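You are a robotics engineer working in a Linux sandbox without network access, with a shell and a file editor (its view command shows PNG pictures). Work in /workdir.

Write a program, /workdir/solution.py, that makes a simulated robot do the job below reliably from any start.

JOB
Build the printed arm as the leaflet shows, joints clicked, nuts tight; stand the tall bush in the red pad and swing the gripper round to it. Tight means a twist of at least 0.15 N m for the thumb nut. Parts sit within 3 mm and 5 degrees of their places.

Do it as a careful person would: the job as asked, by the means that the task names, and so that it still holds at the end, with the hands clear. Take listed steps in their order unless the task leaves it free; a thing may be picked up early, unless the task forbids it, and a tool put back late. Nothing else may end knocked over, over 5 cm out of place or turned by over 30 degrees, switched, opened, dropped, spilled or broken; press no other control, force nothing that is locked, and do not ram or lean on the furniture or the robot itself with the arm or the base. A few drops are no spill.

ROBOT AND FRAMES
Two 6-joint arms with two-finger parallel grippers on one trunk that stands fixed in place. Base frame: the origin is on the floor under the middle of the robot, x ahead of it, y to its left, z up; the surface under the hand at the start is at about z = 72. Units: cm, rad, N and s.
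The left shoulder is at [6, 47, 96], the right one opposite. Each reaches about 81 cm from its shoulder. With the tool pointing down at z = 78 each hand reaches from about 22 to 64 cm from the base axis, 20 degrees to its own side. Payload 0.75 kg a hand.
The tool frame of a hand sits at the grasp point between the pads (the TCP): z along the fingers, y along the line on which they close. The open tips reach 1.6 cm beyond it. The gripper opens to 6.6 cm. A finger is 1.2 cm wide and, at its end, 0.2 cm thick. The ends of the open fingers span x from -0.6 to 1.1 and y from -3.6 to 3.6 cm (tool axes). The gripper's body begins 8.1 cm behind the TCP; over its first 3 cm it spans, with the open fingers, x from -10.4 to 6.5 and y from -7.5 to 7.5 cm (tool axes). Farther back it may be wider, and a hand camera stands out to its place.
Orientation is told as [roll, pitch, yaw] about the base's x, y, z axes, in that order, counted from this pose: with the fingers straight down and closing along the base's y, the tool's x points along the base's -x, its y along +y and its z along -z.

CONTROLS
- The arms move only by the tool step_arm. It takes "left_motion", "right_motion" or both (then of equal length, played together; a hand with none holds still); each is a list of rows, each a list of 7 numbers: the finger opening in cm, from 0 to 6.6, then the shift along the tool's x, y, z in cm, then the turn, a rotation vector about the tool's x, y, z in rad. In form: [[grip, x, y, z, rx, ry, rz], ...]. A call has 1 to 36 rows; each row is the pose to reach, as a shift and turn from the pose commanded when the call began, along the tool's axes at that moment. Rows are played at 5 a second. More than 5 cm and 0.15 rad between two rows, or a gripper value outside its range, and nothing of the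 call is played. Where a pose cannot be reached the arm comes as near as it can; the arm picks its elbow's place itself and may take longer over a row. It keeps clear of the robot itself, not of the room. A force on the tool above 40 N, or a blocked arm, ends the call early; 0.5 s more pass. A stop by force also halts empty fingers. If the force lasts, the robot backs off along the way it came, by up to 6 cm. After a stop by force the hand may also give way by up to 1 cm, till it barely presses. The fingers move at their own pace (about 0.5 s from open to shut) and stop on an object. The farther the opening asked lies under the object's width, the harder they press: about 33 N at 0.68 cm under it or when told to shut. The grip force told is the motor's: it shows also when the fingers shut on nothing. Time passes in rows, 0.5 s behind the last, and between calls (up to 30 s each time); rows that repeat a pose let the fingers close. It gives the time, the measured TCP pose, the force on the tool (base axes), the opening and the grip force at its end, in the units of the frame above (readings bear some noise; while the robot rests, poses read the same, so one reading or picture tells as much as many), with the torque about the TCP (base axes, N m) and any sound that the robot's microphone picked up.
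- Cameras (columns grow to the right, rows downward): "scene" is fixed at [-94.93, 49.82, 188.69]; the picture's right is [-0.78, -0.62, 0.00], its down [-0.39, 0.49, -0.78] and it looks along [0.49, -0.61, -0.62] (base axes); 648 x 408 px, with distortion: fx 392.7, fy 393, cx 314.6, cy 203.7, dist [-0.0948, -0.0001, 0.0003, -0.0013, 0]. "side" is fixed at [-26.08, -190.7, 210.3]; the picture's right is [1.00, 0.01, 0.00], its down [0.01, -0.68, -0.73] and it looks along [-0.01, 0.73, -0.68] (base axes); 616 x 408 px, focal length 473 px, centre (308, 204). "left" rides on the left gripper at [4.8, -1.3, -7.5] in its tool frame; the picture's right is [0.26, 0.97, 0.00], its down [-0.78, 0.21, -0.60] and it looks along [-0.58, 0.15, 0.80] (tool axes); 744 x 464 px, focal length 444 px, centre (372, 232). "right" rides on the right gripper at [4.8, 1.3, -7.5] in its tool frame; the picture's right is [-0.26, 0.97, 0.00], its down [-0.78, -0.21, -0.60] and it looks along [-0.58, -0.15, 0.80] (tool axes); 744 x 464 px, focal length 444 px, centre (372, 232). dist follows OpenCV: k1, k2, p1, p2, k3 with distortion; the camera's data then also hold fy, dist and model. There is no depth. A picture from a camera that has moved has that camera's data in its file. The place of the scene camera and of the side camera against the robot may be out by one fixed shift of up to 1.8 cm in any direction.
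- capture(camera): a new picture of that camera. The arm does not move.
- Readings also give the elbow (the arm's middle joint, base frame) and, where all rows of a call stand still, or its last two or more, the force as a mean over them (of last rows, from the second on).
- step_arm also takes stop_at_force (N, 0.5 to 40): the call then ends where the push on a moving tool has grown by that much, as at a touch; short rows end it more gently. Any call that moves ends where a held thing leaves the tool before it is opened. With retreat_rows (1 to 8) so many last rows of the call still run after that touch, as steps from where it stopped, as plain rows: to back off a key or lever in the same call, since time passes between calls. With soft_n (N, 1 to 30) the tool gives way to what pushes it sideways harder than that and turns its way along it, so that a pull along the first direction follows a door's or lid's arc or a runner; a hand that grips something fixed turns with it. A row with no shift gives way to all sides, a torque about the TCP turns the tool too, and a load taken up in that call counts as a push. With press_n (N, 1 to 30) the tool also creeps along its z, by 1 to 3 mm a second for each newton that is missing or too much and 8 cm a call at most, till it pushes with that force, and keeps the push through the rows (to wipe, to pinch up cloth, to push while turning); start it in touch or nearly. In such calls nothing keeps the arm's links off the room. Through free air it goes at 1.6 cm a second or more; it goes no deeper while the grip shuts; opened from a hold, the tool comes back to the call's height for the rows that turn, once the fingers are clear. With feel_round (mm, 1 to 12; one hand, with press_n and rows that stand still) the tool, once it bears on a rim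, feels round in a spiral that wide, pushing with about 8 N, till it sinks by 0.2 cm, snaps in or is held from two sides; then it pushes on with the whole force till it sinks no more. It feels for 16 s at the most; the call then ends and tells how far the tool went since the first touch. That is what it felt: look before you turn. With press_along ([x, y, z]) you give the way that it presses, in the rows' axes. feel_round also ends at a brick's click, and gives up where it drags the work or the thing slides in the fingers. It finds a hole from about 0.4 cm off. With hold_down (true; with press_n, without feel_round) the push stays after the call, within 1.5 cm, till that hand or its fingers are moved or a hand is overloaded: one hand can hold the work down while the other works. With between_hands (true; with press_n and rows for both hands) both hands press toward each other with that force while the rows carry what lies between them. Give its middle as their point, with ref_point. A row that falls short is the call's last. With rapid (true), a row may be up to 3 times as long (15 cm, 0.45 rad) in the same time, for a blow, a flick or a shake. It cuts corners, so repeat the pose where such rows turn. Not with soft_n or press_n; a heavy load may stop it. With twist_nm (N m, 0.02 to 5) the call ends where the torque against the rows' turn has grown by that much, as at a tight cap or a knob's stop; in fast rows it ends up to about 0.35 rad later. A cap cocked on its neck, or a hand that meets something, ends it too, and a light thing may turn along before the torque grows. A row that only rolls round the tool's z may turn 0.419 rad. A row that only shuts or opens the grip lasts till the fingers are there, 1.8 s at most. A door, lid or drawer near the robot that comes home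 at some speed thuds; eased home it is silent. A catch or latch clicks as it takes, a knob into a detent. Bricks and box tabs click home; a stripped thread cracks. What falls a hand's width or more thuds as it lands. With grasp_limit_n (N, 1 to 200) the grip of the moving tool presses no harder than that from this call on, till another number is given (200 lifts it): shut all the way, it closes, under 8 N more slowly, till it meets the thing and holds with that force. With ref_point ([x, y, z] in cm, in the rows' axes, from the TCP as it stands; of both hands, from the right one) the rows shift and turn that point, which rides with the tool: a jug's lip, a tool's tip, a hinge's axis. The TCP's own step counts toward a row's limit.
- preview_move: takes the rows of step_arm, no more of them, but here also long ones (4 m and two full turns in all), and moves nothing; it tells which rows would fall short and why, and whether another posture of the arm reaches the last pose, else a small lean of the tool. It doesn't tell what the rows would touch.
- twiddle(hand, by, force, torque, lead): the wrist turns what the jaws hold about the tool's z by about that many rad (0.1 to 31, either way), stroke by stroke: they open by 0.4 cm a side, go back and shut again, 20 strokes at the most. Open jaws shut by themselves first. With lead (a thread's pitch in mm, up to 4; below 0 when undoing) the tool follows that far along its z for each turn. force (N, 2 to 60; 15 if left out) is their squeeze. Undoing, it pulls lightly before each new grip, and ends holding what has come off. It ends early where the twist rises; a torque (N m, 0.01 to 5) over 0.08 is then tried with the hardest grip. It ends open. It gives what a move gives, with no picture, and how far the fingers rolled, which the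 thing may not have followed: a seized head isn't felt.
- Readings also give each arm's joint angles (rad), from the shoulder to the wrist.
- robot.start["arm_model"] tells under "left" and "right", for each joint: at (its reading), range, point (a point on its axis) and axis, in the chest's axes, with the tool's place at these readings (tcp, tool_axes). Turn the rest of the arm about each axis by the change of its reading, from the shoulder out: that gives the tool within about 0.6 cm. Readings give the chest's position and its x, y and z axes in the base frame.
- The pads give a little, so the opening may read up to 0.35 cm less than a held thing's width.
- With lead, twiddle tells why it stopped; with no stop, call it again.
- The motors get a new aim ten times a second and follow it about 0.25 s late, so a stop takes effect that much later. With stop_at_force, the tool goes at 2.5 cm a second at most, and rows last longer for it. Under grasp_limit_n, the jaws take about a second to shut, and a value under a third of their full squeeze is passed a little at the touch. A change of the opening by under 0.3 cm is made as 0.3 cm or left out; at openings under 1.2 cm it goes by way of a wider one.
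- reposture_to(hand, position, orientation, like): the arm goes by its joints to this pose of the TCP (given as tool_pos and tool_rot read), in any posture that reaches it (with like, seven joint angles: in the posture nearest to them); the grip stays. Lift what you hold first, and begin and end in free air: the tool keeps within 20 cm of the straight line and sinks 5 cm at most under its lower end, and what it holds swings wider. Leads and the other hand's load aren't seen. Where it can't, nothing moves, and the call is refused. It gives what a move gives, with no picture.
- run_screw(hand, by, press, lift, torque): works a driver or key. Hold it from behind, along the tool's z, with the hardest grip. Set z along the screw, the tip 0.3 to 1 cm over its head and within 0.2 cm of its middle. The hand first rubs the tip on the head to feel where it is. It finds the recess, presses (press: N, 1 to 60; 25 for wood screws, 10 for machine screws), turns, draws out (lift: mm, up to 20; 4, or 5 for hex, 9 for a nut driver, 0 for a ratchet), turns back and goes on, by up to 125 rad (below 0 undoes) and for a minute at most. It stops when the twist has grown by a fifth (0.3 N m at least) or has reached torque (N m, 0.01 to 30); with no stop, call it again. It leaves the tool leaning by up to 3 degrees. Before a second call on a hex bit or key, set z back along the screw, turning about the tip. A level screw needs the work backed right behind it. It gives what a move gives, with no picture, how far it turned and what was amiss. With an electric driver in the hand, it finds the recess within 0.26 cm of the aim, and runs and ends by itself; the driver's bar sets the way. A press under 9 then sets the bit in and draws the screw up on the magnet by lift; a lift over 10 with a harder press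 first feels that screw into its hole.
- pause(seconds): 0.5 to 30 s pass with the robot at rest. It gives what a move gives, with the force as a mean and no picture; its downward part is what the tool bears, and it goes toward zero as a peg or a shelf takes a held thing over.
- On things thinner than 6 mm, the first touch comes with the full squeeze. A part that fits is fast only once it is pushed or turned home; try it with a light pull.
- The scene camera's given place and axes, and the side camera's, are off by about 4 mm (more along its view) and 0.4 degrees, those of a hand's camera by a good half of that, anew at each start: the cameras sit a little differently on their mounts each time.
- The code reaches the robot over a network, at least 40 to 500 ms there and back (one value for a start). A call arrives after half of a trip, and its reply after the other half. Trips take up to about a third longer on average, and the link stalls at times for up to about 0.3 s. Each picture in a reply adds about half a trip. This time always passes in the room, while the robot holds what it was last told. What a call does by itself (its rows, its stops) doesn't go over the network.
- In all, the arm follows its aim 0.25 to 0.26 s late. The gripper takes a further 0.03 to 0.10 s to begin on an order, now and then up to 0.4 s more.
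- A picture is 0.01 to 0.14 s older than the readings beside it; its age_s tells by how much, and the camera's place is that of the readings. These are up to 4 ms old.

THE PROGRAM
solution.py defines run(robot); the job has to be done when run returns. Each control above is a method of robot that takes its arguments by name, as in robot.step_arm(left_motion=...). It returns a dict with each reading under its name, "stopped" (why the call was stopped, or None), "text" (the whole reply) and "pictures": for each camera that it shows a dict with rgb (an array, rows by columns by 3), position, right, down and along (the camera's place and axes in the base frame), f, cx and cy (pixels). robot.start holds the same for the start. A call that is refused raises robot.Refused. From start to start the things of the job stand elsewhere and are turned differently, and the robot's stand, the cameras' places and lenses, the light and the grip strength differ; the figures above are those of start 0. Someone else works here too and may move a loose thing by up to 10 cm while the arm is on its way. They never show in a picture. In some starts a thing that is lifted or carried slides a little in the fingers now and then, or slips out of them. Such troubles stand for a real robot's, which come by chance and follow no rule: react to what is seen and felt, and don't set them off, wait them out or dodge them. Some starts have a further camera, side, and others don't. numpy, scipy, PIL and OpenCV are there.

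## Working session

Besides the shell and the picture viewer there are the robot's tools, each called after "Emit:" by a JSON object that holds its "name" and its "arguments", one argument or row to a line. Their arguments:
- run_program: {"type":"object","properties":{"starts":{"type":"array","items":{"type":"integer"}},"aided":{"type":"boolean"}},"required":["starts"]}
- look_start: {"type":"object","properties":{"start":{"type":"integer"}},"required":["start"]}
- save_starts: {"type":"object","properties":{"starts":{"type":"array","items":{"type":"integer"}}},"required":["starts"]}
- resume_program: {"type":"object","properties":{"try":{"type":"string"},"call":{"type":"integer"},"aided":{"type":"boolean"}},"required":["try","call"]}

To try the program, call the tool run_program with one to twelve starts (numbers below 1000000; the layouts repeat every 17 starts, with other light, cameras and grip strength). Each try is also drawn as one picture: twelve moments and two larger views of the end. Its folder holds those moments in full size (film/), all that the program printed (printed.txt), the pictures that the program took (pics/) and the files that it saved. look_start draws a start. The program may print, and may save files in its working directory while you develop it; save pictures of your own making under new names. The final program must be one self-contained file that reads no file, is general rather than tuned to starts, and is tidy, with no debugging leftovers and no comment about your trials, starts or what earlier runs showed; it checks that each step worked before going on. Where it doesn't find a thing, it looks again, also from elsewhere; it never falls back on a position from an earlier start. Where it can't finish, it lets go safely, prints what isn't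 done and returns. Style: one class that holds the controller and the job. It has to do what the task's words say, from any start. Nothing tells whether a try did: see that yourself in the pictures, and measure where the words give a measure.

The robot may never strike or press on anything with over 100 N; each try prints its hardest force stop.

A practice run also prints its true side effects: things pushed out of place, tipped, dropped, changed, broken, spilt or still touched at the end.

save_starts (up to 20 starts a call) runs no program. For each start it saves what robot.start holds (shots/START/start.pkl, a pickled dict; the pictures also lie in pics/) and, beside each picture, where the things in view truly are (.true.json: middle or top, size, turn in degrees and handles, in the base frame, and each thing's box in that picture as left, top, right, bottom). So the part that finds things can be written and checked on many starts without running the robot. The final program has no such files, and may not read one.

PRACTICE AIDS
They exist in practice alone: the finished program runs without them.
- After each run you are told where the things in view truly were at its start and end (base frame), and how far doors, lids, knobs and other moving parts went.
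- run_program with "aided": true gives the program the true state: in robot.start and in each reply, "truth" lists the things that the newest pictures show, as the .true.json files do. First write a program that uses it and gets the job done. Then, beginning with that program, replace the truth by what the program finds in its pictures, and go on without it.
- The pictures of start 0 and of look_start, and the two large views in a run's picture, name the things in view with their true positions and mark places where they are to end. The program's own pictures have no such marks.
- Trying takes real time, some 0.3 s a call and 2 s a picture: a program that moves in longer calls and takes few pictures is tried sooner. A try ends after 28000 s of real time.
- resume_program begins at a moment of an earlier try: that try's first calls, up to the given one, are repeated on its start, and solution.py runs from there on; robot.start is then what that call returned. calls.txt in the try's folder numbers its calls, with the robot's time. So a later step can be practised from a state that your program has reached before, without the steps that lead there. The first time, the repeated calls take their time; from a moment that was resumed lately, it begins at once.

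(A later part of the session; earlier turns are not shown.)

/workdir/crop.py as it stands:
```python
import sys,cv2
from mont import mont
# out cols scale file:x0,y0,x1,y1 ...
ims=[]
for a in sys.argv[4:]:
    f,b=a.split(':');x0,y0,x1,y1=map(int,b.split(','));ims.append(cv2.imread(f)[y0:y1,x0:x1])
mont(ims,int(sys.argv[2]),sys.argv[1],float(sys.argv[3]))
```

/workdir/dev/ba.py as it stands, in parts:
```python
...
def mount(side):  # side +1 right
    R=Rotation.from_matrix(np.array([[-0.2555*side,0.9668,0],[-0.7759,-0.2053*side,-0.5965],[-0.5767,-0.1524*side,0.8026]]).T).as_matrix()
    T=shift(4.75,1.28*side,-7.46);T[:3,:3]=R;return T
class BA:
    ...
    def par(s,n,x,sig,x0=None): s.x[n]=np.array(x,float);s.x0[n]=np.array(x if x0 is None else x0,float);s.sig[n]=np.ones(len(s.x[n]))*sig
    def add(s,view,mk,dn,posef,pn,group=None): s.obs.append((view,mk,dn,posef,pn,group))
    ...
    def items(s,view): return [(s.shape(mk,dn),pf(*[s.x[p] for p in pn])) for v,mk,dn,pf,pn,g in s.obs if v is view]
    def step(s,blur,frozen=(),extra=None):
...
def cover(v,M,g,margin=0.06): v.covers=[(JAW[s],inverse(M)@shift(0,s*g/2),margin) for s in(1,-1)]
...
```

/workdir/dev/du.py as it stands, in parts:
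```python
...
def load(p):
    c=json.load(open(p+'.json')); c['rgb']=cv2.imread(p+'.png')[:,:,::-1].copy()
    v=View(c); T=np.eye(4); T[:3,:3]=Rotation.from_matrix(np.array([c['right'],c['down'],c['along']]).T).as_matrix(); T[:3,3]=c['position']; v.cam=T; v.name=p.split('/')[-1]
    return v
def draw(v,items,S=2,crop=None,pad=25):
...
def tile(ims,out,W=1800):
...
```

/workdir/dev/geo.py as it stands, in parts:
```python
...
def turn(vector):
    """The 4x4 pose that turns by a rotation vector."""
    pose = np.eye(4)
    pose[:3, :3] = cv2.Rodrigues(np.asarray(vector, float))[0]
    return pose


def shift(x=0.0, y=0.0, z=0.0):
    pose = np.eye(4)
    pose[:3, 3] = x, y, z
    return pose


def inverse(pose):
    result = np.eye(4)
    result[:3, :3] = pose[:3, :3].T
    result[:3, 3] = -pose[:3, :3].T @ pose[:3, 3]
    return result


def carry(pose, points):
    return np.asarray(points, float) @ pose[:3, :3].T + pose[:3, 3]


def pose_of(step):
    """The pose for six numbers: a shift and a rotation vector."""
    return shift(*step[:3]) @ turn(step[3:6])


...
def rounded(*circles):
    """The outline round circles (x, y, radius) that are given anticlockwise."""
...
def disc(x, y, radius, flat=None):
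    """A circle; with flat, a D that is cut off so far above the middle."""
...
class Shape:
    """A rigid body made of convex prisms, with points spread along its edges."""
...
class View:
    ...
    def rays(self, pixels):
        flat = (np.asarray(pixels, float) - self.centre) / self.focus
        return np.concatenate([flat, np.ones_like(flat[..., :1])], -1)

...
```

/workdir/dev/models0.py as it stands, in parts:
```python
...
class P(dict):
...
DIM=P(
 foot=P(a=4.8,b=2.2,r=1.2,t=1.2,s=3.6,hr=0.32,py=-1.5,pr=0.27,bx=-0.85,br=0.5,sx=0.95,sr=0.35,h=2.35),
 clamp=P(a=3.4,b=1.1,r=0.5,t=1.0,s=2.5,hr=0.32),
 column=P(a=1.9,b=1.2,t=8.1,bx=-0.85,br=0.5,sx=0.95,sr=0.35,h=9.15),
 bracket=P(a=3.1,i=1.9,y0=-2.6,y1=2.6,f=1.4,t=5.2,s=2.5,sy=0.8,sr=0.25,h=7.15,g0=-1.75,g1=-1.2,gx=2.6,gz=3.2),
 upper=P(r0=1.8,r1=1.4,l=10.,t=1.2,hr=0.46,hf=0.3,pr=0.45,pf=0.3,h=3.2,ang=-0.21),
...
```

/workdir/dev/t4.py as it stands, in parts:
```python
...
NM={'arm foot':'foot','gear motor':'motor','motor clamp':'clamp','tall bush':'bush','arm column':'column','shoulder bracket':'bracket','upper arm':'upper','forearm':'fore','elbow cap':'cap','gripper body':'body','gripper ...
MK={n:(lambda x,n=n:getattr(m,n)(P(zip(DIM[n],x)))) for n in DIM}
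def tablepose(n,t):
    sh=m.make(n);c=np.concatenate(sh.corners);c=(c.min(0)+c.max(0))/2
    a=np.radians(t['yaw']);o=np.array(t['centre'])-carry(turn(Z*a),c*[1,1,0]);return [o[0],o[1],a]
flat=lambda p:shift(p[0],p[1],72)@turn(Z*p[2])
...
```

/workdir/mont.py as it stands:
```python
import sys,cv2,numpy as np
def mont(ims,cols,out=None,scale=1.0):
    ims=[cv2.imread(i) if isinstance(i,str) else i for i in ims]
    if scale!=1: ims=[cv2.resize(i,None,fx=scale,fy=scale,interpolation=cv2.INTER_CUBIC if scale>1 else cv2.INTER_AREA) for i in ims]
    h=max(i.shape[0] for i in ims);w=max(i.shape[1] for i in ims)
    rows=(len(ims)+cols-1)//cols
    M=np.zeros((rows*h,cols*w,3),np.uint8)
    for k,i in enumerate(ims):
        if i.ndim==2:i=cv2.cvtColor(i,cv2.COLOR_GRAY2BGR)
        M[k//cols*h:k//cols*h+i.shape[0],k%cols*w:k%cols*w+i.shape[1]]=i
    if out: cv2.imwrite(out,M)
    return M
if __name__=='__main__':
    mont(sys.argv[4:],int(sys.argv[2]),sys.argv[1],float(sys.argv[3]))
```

```bash
cd /workdir && python - <<'E'
import json,glob
import numpy as np
for s in range(17):
    d={}
    for f in glob.glob(f'shots/{s}/pics/*.true.json'):
        for t in json.load(open(f))['things']:
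            d[(t['name'],tuple(t['centre']))]=t
    o=[]
    for (n,c),t in sorted(d.items()):
        if n in('arm foot','gear motor','arm column','shoulder bracket','upper arm','forearm','waist hub','motor clamp'):
            sh=np.array([6,47 if n in('arm foot','gear motor','arm column','shoulder bracket','motor clamp') else -47]);v=np.array(c[:2])-sh
            o.append('%s(%.0f,%.0f r%.0f az%.0f y%.0f)'%(n.split()[-1][:4],c[0],c[1],np.hypot(*v),np.degrees(np.arctan2(v[1],v[0])),t.get('yaw',999)))
            if n=='waist hub': hh=t
    print(s,' '.join(o))
print(hh)
E
python crop.py v/a.png 2 1.3 runs/005_start0/pics/012_right.png:0,0,744,464 runs/005_start0/pics/015_right.png:0,0,744,464 runs/005_start0/pics/020_right.png:0,0,744,464 runs/005_start0/pics/083_left.png:0,0,744,464 runs/005_start0/pics/093_left.png:0,0,744,464 runs/005_start0/pics/095_left.png:0,0,744,464
```

```text
0 colu(64,7 r70 az-35 y-106) foot(55,16 r58 az-32 y-66) fore(49,-26 r48 az27 y-12) moto(44,8 r55 az-46 y-120) clam(31,-4 r56 az-63 y-93) brac(68,16 r69 az-26 y-92) arm(55,-28 r53 az22 y-90)
1 colu(67,10 r71 az-32 y-87) foot(50,16 r54 az-35 y-96) fore(50,-20 r51 az32 y0) moto(44,5 r56 az-48 y-103) clam(33,-6 r59 az-63 y-63) brac(66,18 r67 az-26 y-114) arm(56,-18 r58 az30 y-86)
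2 colu(59,10 r65 az-35 y-120) foot(48,17 r52 az-36 y-61) fore(50,-20 r52 az32 y7) moto(42,2 r57 az-51 y-100) clam(36,-9 r64 az-62 y-90) brac(60,24 r59 az-23 y-77) arm(59,-20 r59 az27 y-90)
3 colu(57,10 r63 az-36 y-118) foot(37,6 r51 az-53 y-62) fore(49,-32 r46 az20 y-8) moto(44,-4 r63 az-53 y-93) clam(38,-15 r70 az-62 y-70) brac(56,22 r56 az-27 y-91) arm(57,-34 r53 az14 y-80) hub(52,-4 r63 az42 y999)
4 colu(56,12 r61 az-35 y-121) foot(50,24 r50 az-28 y-66) fore(49,-26 r48 az27 y-12) moto(42,8 r53 az-48 y-66) clam(32,-9 r62 az-65 y-117) brac(62,21 r62 az-25 y-78) arm(57,-21 r57 az26 y-76)
5 colu(58,12 r62 az-34 y-88) foot(54,24 r53 az-26 y-117) fore(49,-26 r48 az27 y-12) moto(43,7 r54 az-47 y-122) clam(33,-8 r61 az-64 y-94) brac(70,18 r70 az-24 y-70) arm(57,-26 r55 az22 y-106)
6 colu(66,9 r71 az-33 y-71) foot(54,22 r54 az-28 y-65) fore(48,-30 r45 az21 y-2) moto(44,0 r60 az-51 y-122) clam(29,2 r51 az-63 y-98) brac(64,19 r64 az-26 y-91) arm(57,-21 r57 az27 y-87) hub(52,0 r66 az46 y999)
7 colu(61,19 r62 az-27 y-87) foot(51,12 r57 az-38 y-99) fore(54,-28 r52 az21 y4) moto(38,10 r49 az-50 y-87) clam(39,-8 r64 az-59 y-82) brac(71,14 r73 az-27 y-122) arm(60,-17 r62 az29 y-93)
8 colu(45,12 r52 az-42 y-64) foot(58,22 r57 az-26 y-85) fore(49,-26 r48 az27 y-12) moto(44,4 r57 az-48 y-82) clam(33,4 r51 az-58 y-104) brac(67,22 r66 az-23 y-124) arm(56,-17 r58 az31 y-84)
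9 colu(48,5 r59 az-45 y-71) foot(54,15 r57 az-34 y-90) fore(56,-19 r57 az29 y-28) moto(42,13 r50 az-44 y-96) clam(42,3 r57 az-50 y-89) brac(63,24 r61 az-22 y-63) arm(69,-23 r67 az21 y-91)
10 colu(63,15 r65 az-29 y-80) foot(46,24 r46 az-29 y-88) fore(48,-26 r47 az27 y-3) moto(44,10 r53 az-44 y-60) clam(32,-3 r56 az-62 y-114) brac(56,23 r55 az-26 y-104) arm(58,-22 r58 az26 y-84) hub(52,0 r66 az46 y999)
11 colu(58,20 r59 az-27 y-107) foot(51,25 r50 az-26 y-90) fore(54,-26 r52 az24 y-12) moto(40,11 r49 az-47 y-79) clam(41,-1 r60 az-54 y-89) brac(74,20 r73 az-21 y-86) arm(62,-28 r59 az19 y-79)
12 colu(66,12 r70 az-30 y-91) foot(46,12 r53 az-41 y-96) fore(49,-24 r49 az28 y-8) moto(44,1 r59 az-51 y-72) clam(30,-5 r57 az-65 y-85) brac(59,26 r57 az-22 y-88) arm(55,-27 r53 az22 y-89)
13 colu(57,16 r60 az-31 y-109) foot(50,19 r52 az-32 y-94) fore(49,-25 r48 az27 y-1) moto(37,9 r49 az-50 y-85) clam(29,-0 r53 az-65 y-74) brac(65,24 r63 az-21 y-72) arm(56,-20 r57 az28 y-89)
14 colu(56,10 r62 az-36 y-111) foot(49,21 r51 az-31 y-77) fore(49,-34 r45 az17 y-6) moto(36,8 r49 az-53 y-104) clam(47,0 r62 az-49 y-93) brac(68,10 r72 az-31 y-56) arm(56,-27 r54 az22 y-91) hub(52,-4 r63 az42 y999)
15 colu(62,8 r68 az-35 y-60) foot(50,15 r55 az-36 y-79) fore(50,-17 r53 az34 y-1) moto(40,11 r49 az-47 y-80) clam(35,-6 r61 az-61 y-99) brac(63,19 r64 az-26 y-56) arm(56,-17 r59 az31 y-83) hub(52,0 r66 az46 y999)
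16 colu(67,-2 r79 az-39 y-127) foot(56,15 r59 az-33 y-64) fore(49,-30 r46 az21 y-11) moto(38,9 r50 az-50 y-92) clam(44,-5 r64 az-54 y-65) brac(70,11 r73 az-29 y-93) arm(58,-30 r54 az18 y-83)
{'name': 'waist hub', 'centre': [52.5, 0.5, 83.7], 'moves': 'turns', 'axis': [0.0, 0.0, 1.0], 'pivot': [52.5, 0.5, 84.2], 'now': -0.0, 'shut_open': [0.0, -75.0], 'box': [173, 209, 215, 251]}
```

View /workdir/v/a.png

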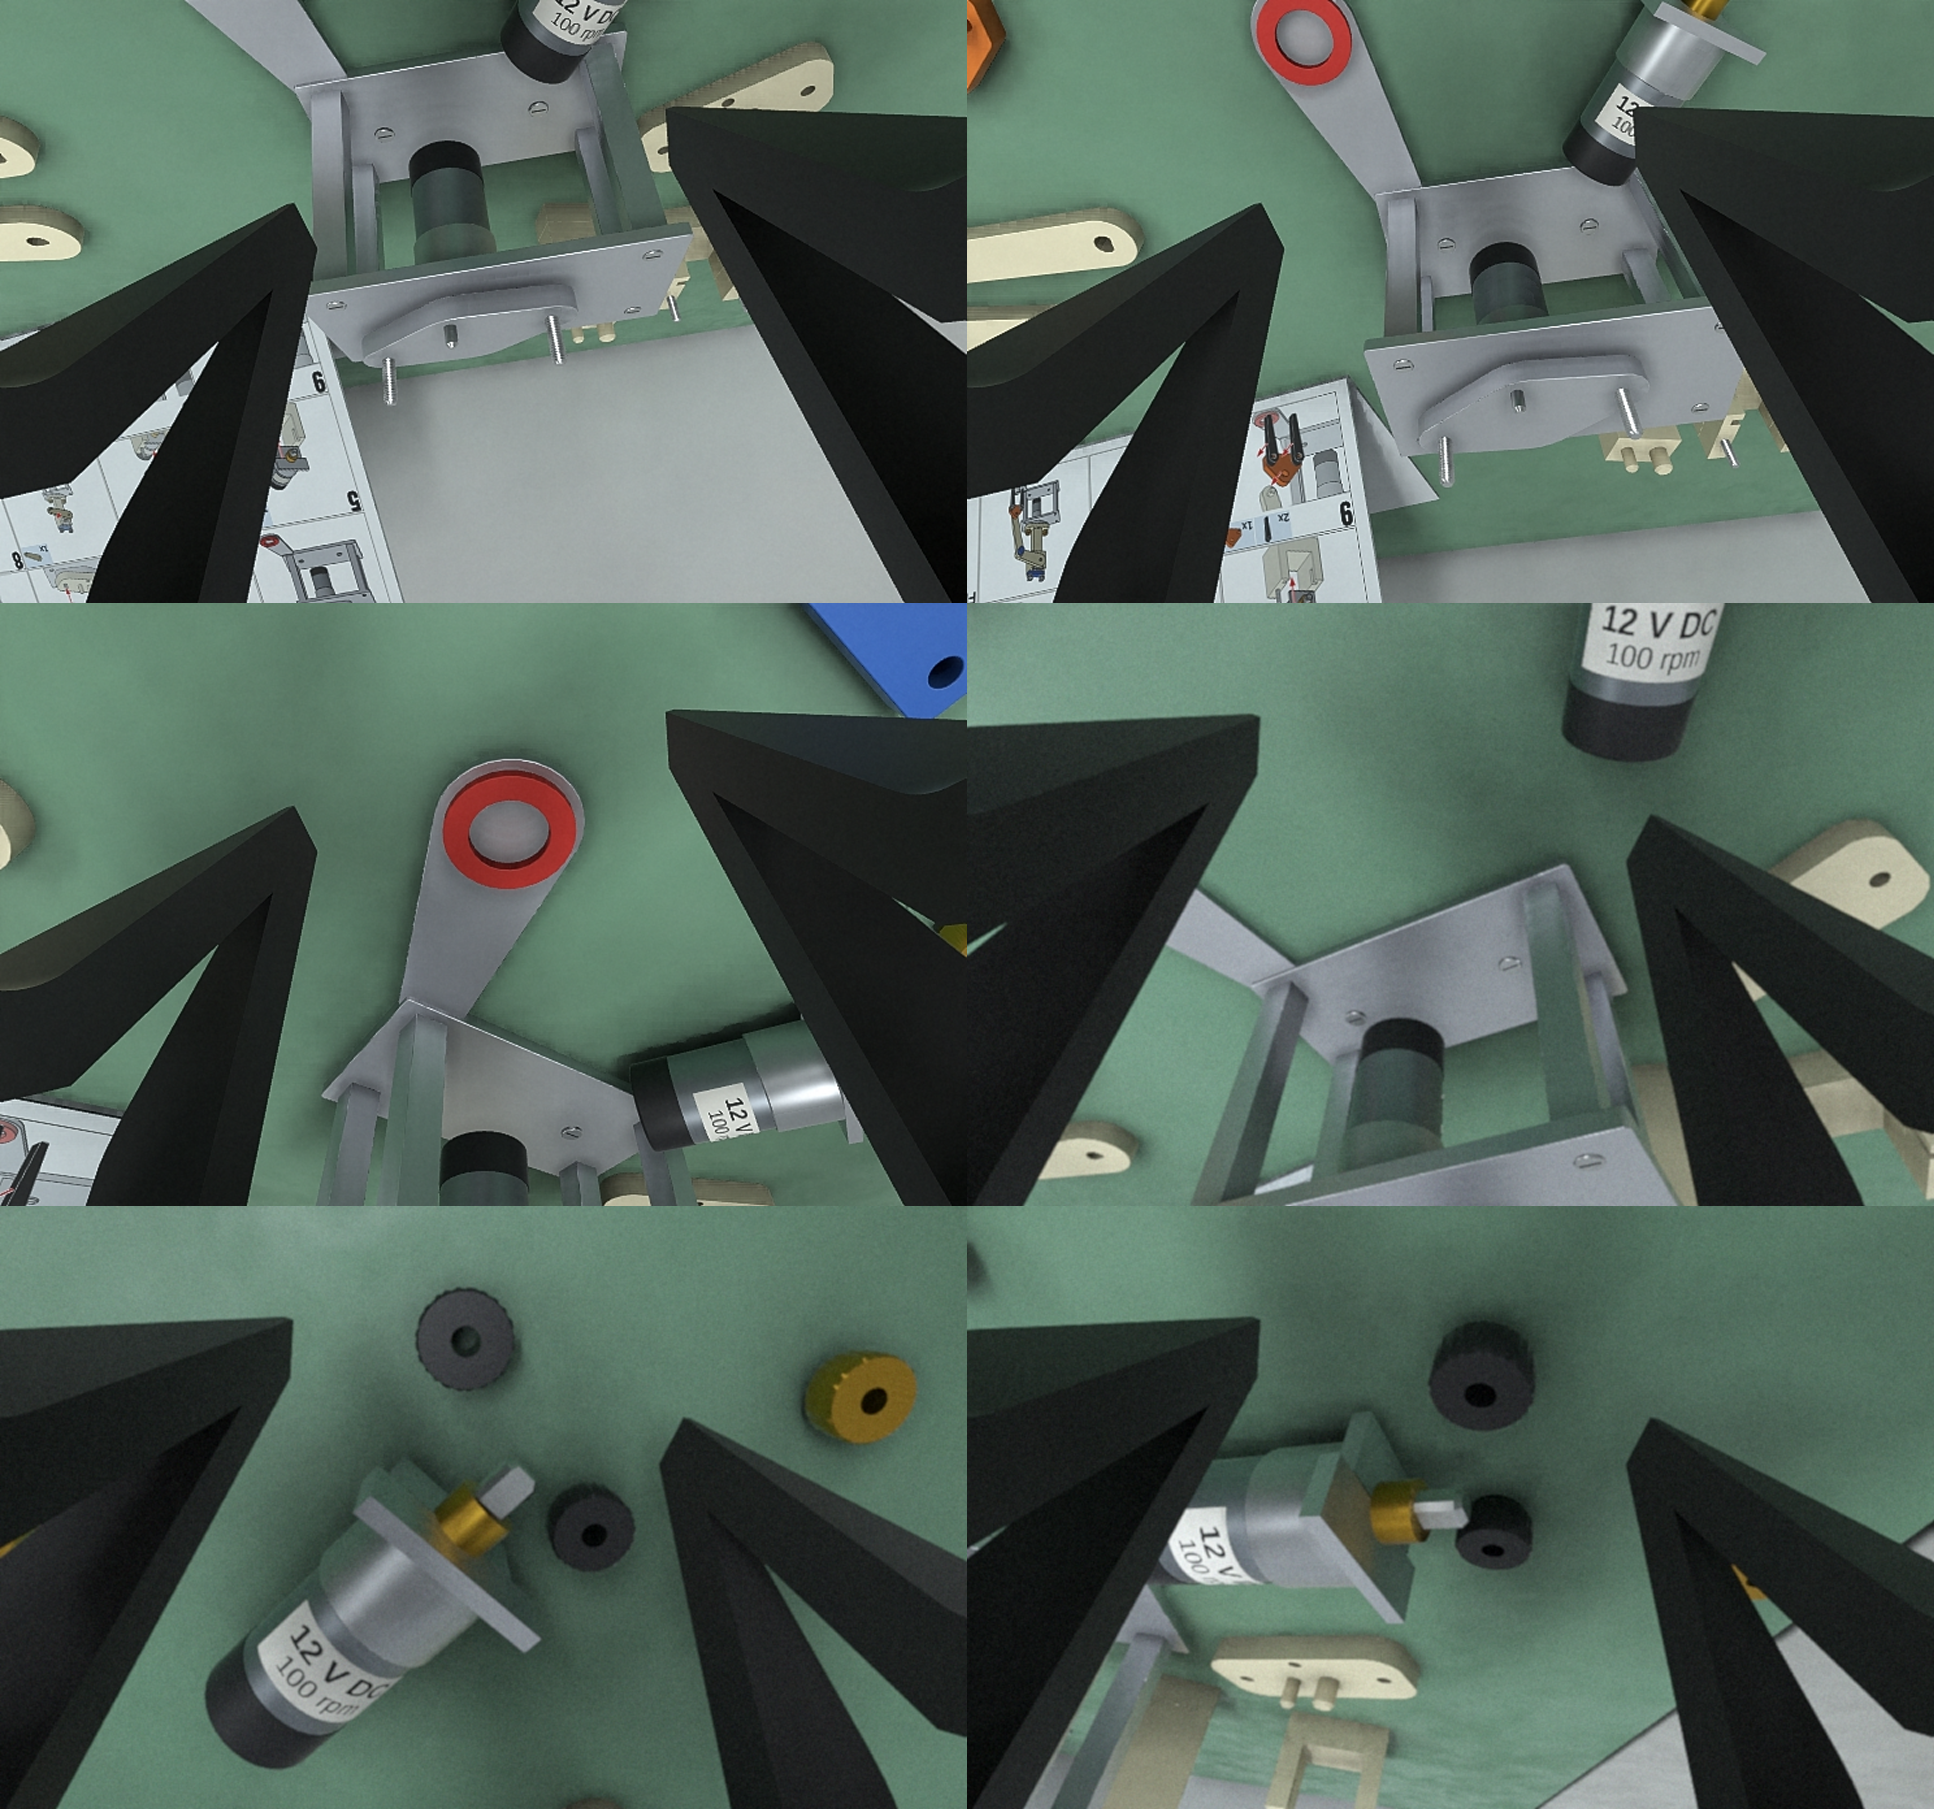

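```bash
cd /workdir/dev && cat > t7.py <<'E'
from t4 import *
old=pickle.load(open('ba1.pkl','rb'))
print(old['st'],old['hubang'],old['stand'],old['hub'])
for n in DIM: DIM[n].update(zip(DIM[n],old[n]))
DIM['stand']=P(x0=-8.95,x1=5.95,b=3.85,z1=-1.0,z0=-1.5,bz=-11.25,bx0=-8.95,bx1=5.95,bb=3.85,px0=-7.4,px1=4.6,py=2.83,pr=.65,rx=7.06,ry=-11.58,ro=1.9,ri=1.16,rz=-11.0,tz=-11.5,tr=2.1,ax=4.6,ay=-3.2,ar=1.2,sr=.42,gr=1.7,gz=-4.5,mr=1.5,mz=-9.,s0=-5.,s1=2.)
def hexa(x,y,r): a=np.arange(6)*np.pi/3; return np.c_[x+r*np.cos(a),y+r*np.sin(a)]
def stand(d):
    p=[(box(d.x0,d.x1,-d.b,d.b),d.z0,d.z1),(box(d.bx0,d.bx1,-d.bb,d.bb),d.bz-.5,d.bz),(disc(d.rx,d.ry,d.ro),d.tz,d.rz),(rounded((d.rx,d.ry,d.tr),(d.ax,d.ay,d.ar)),d.bz-.5,d.tz),(disc(0,0,d.gr),d.gz,d.z0),(disc(0,0,d.mr),d.mz,d.gz)]
    p+=[(hexa(x,y,d.pr),d.bz,d.z0) for x in(d.px0,d.px1) for y in(d.py,-d.py)]
    return Shape(p,[(disc(d.rx,d.ry,d.ri),d.rz,1)]+[(disc(x,y,d.sr),d.z1+0.05,1) for x in(d.px0,d.px1) for y in(d.py,-d.py)]+[(disc(x,0,d.sr),d.bz+0.05,1) for x in(d.s0,d.s1)])
m.stand=stand
DIM['hub'].update(s=3.7,t=.85,h=2.3)
DIM['motor']=P(a=2.5,z0=0.,z1=1.85,b=1.85,zb=-1.85,t=0.45,gr=1.75,gl=2.6,mr=1.55,ml=6.6,br=0.65,bl=1.3,sr=0.5,sf=0.3,sl=2.9)
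def build():
  ba=BA()
  for n in DIM: ba.par(n,list(DIM[n].values()),.2)
  tr=json.load(open('../shots/0/pics/000_left.true.json'))['things'];objs=[]
  for k,t in enumerate(tr):
    n=NM[t['name']]
    if n=='motor': continue
    ba.par(f'o{k}',old[f'o{k}'],[.05,.05,.006],tablepose(n,t));objs.append((n,f'o{k}'))
  ba.par('st',old['st'],[1,1,.03,.5]);ba.par('hubang',old['hubang'],.1)
  SP=lambda p:shift(p[0],p[1],p[3])@turn(Z*p[2])
  MP=lambda p:shift(p[0],p[1],p[3])@turn(Z*p[2])@turn(X*p[4])
  a=np.radians(-120);o=np.array([43.8,7.7,0])-carry(turn(Z*a),[0,1.85,0])
  ba.par('m0',[o[0],o[1],a,73.88,-.03],[.2,.2,.02,.03,.02]);ba.par('m1',[o[0],o[1],a,73.88,-.03],[10,10,1,.03,.02])
  V=[]
  for f in sorted(glob.glob('../runs/005_start0/pics/*t.png')):
    v=load(f[:-4]);side=1 if 'right' in f else -1;V.append(v)
    cover(v,mount(side)@pose_of([-0.03,.28,-.19,-.005,0,0] if side>0 else [-.0,.06,.3,-.004,0,0]),6.6,.1)
    ba.par(v.name,old[v.name],[1]*3+[.07]*3,np.zeros(6))
    for n,o in objs:
        if n=='bush' and int(v.name[:3])>33: continue
        ba.add(v,MK[n],n,lambda c,p,v=v:inverse(v.cam@pose_of(c))@flat(p),[v.name,o])
    ba.add(v,MK['stand'],'stand',lambda c,p,v=v:inverse(v.cam@pose_of(c))@SP(p),[v.name,'st'])
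    ba.add(v,MK['hub'],'hub',lambda c,p,a,v=v:inverse(v.cam@pose_of(c))@SP(p)@turn(Z*a[0]),[v.name,'st','hubang'])
    ba.add(v,MK['motor'],'motor',lambda c,p,v=v:inverse(v.cam@pose_of(c))@MP(p),[v.name,'m0' if int(v.name[:3])<80 else 'm1'])
  return ba,{v.name[:3]+v.name[4]:v for v in V}
if __name__=='__main__':
  ba,V=build()
  def ground(v,px,z):
    T=v.cam@pose_of(ba.x[v.name]);d=T[:3,:3]@v.rays(px);return T[:3,3]+d*(z-T[2,3])/d[2]
  a=ground(V['093l'],np.array([357,(1497-1206)/1.3])*[1/1.3,1],75.7);b=ground(V['093l'],np.array([530,(1652-1206)/1.3])*[1/1.3,1],75.7);print(a,b,norm(a-b))
  c=(a+b)/2;ba.x['m1'][:3]=c[0],c[1],np.arctan2(*(a-b)[1::-1]);print(ba.x['m1'])
  pickle.dump(ba.x,open('ba2.pkl','wb'))
  tile([draw(V[k],ba.items(V[k]),1) for k in '012r 015r 020r 083l 093l 095l 075l 005r 090l'.split()],'../v/a.png',2300)
E
python t7.py
```

```text
[52.41181125  0.47138853 -1.57163266 83.75725636] [0.26185686] [ -8.92266655   5.94626286   3.84580057  -0.99520688  -1.50563682
 -11.21847839  -7.40233689   4.60552199   2.82633679   0.45
   7.05584685 -11.5799224    1.88556951   1.15718876 -11.00569153
   2.1        -11.36463539   0.22569839] [ 3.60581726  1.00904661  2.27394994  0.83642667  0.24642646  2.19606272
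 -1.76447979  0.24912292  0.95347871]
[37.50583617 17.5503878  75.7       ] [42.31267667 19.42612827 75.7       ] 5.159856376679505
[ 3.99092564e+01  1.84882580e+01 -2.76954290e+00  7.38800000e+01
 -3.00000000e-02]
```

View /workdir/v/a.png

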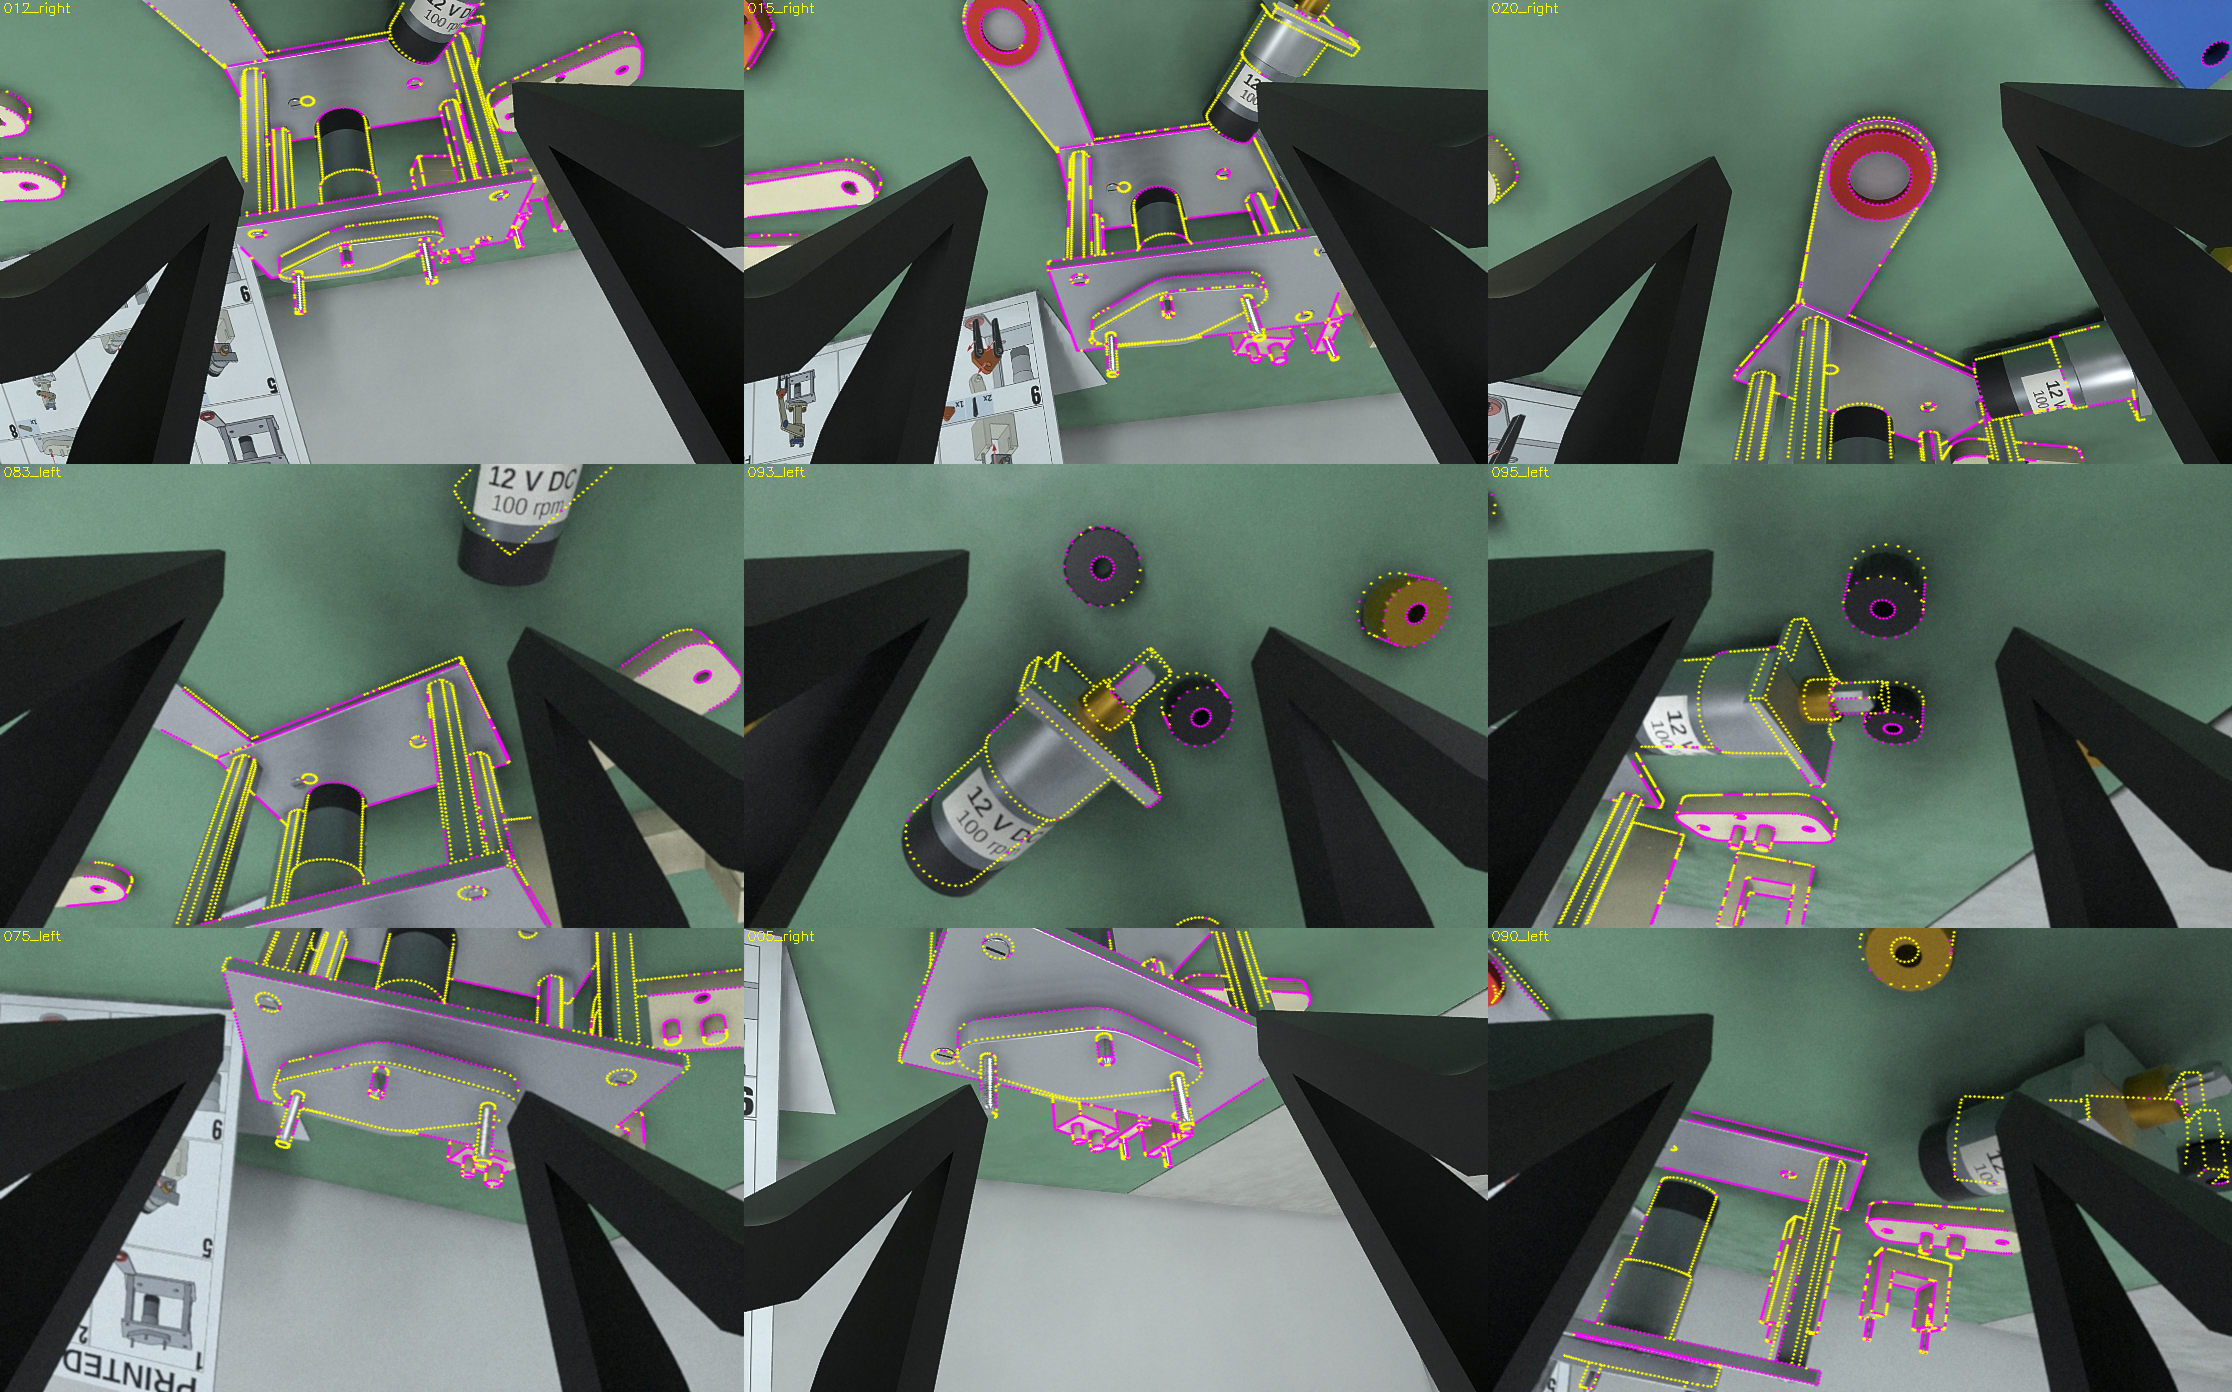

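```bash
cd /workdir/dev && cat > t8.py <<'E'
from t7 import *
import t7
DIM['nut']=P(r=1.08,t=1.4,hr=.32,z=.4,br=.8)
m.nut=lambda d:Shape([(disc(0,0,d.r),d.z,d.t),(disc(0,0,d.br),0,d.z)],[(disc(0,0,d.hr),d.t,1)])
DIM['stand'].update(s1=2.7,mr=1.6,gr=1.8)
ba,V=build()
ba.x['m1']=pickle.load(open('ba2.pkl','rb'))['m1']
ba.obs=[o for o in ba.obs if not(o[2]=='motor' and 55<int(o[0].name[:3])<93 or o[2]=='motor' and int(o[0].name[:3])>95)]
fixed=dict(foot=dict(a=4.85,b=2.25),clamp=dict(a=3.4,b=1.1),column=dict(a=1.9,b=1.2),bracket=dict(a=3.1,y0=-2.6,y1=2.6),motor=dict(a=2.5),cap=dict(r=1.2),stand=dict(z1=-1.),hub=dict(s=3.7,sr=.25,pr=.25))
for n in fixed:
    for k,x in fixed[n].items(): i=list(DIM[n]).index(k);ba.x[n][i]=ba.x0[n][i]=x;ba.sig[n][i]=.003
fr=[n for n in DIM if n not in('stand','hub','motor','nut')]
for bl in (8,6,6,5,5,4,4): print(round(ba.step(bl,fr),3),end=' ')
for bl in (4,3,3,2,2,1.5,1.5,1.2,1.2,1,1): print(round(ba.step(bl),3),end=' ')
for n in DIM: print(n,{k:round(float(x),3) for k,x in zip(DIM[n],ba.x[n])})
print(ba.x['st'],ba.x['hubang'],ba.x['m0'],ba.x['m1'])
pickle.dump(ba.x,open('ba3.pkl','wb'))
tile([draw(V[k],ba.items(V[k]),1) for k in '012r 015r 020r 073l 093l 095l 075l 005r 007r'.split()],'../v/a.png',2300)
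E
time python t8.py
```

```text
[52.41181125  0.47138853 -1.57163266 83.75725636] [0.26185686] [ -8.92266655   5.94626286   3.84580057  -0.99520688  -1.50563682
 -11.21847839  -7.40233689   4.60552199   2.82633679   0.45
   7.05584685 -11.5799224    1.88556951   1.15718876 -11.00569153
   2.1        -11.36463539   0.22569839] [ 3.60581726  1.00904661  2.27394994  0.83642667  0.24642646  2.19606272
 -1.76447979  0.24912292  0.95347871]
0.64 0.635 0.639 0.632 0.633 0.624 0.627 0.629 0.616 0.613 0.588 0.591 0.571 0.573 0.555 0.558 0.545 0.546 foot {'a': 4.856, 'b': 2.264, 'r': 1.302, 't': 1.17, 's': 3.686, 'hr': 0.335, 'py': -1.741, 'pr': 0.297, 'bx': -0.893, 'br': 0.495, 'sx': 1.0, 'sr': 0.344, 'h': 2.329}
clamp {'a': 3.398, 'b': 1.087, 'r': 0.599, 't': 0.968, 's': 2.506, 'hr': 0.368}
column {'a': 1.898, 'b': 1.2, 't': 7.933, 'bx': -0.901, 'br': 0.498, 'sx': 0.994, 'sr': 0.347, 'h': 9.115}
bracket {'a': 3.094, 'i': 1.897, 'y0': -2.599, 'y1': 2.599, 'f': 1.737, 't': 5.336, 's': 2.525, 'sy': 0.284, 'sr': 0.108, 'h': 7.201, 'g0': -1.997, 'g1': -1.438, 'gx': 2.548, 'gz': 3.576}
upper {'r0': 1.997, 'r1': 1.398, 'l': 9.703, 't': 1.122, 'hr': 0.526, 'hf': 0.333, 'pr': 0.491, 'pf': 0.309, 'h': 3.095, 'ang': -0.204}
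fore {'r0': 1.496, 'r1': 1.191, 'l': 12.449, 't': 1.134, 'hr': 0.518, 'hf': 0.327, 'pr': 0.483, 'pf': 0.314, 'h': 2.148, 'ang': -1.367}
body {'r0': 1.194, 'r1': 0.38, 'a': 2.502, 'y0': -1.389, 'y1': -2.596, 't': 1.156, 'hr': 0.525, 'hf': 0.344, 'px': 2.095, 'py': -1.988, 'pr': 0.388, 'pf': 0.199, 'h': 2.198}
finger {'r0': 0.787, 'a': 0.2, 'l': 6.231, 't': 1.149, 'hr': 0.427, 'hf': 0.236, 'r1': 0.144}
cap {'r': 1.195, 't': 1.301}
bush {'r': 1.055, 't': 3.553, 'hr': 0.616}
nut {'r': 1.064, 't': 1.418, 'hr': 0.321, 'z': 0.108, 'br': 0.722}
motor {'a': 2.496, 'z0': 0.213, 'z1': 1.884, 'b': 1.859, 'zb': -1.692, 't': 0.503, 'gr': 1.844, 'gl': 2.845, 'mr': 1.719, 'ml': 6.83, 'br': 0.79, 'bl': 1.484, 'sr': 0.473, 'sf': 0.318, 'sl': 2.541}
stand {'x0': -8.985, 'x1': 5.981, 'b': 3.84, 'z1': -1.01, 'z0': -1.539, 'bz': -11.425, 'bx0': -8.99, 'bx1': 5.982, 'bb': 3.872, 'px0': -7.672, 'px1': 4.665, 'py': 2.669, 'pr': 0.903, 'rx': 7.123, 'ry': -11.696, 'ro': 1.895, 'ri': 1.166, 'rz': -11.174, 'tz': -11.591, 'tr': 2.194, 'ax': 4.67, 'ay': -3.176, 'ar': 1.238, 'sr': 0.41, 'gr': 1.85, 'gz': -4.344, 'mr': 1.714, 'mz': -8.906, 's0': -4.871, 's1': 2.708}
hub {'s': 3.699, 'r0': 1.005, 'r1': 2.294, 't': 0.817, 'sr': 0.25, 'h': 2.192, 'py': -1.758, 'pr': 0.249, 'ph': 0.968}
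[52.50717583  0.48972224 -1.57208203 83.93192366] [0.26099786] [ 4.19684109e+01  8.71824875e+00 -2.09914918e+00  7.38818835e+01
 -2.43175509e-02] [ 3.99880696e+01  1.85584786e+01 -2.73421961e+00  7.38880070e+01
 -2.47449533e-02]
real	0m50.525s
user	1m14.960s
sys	0m0.475s
```

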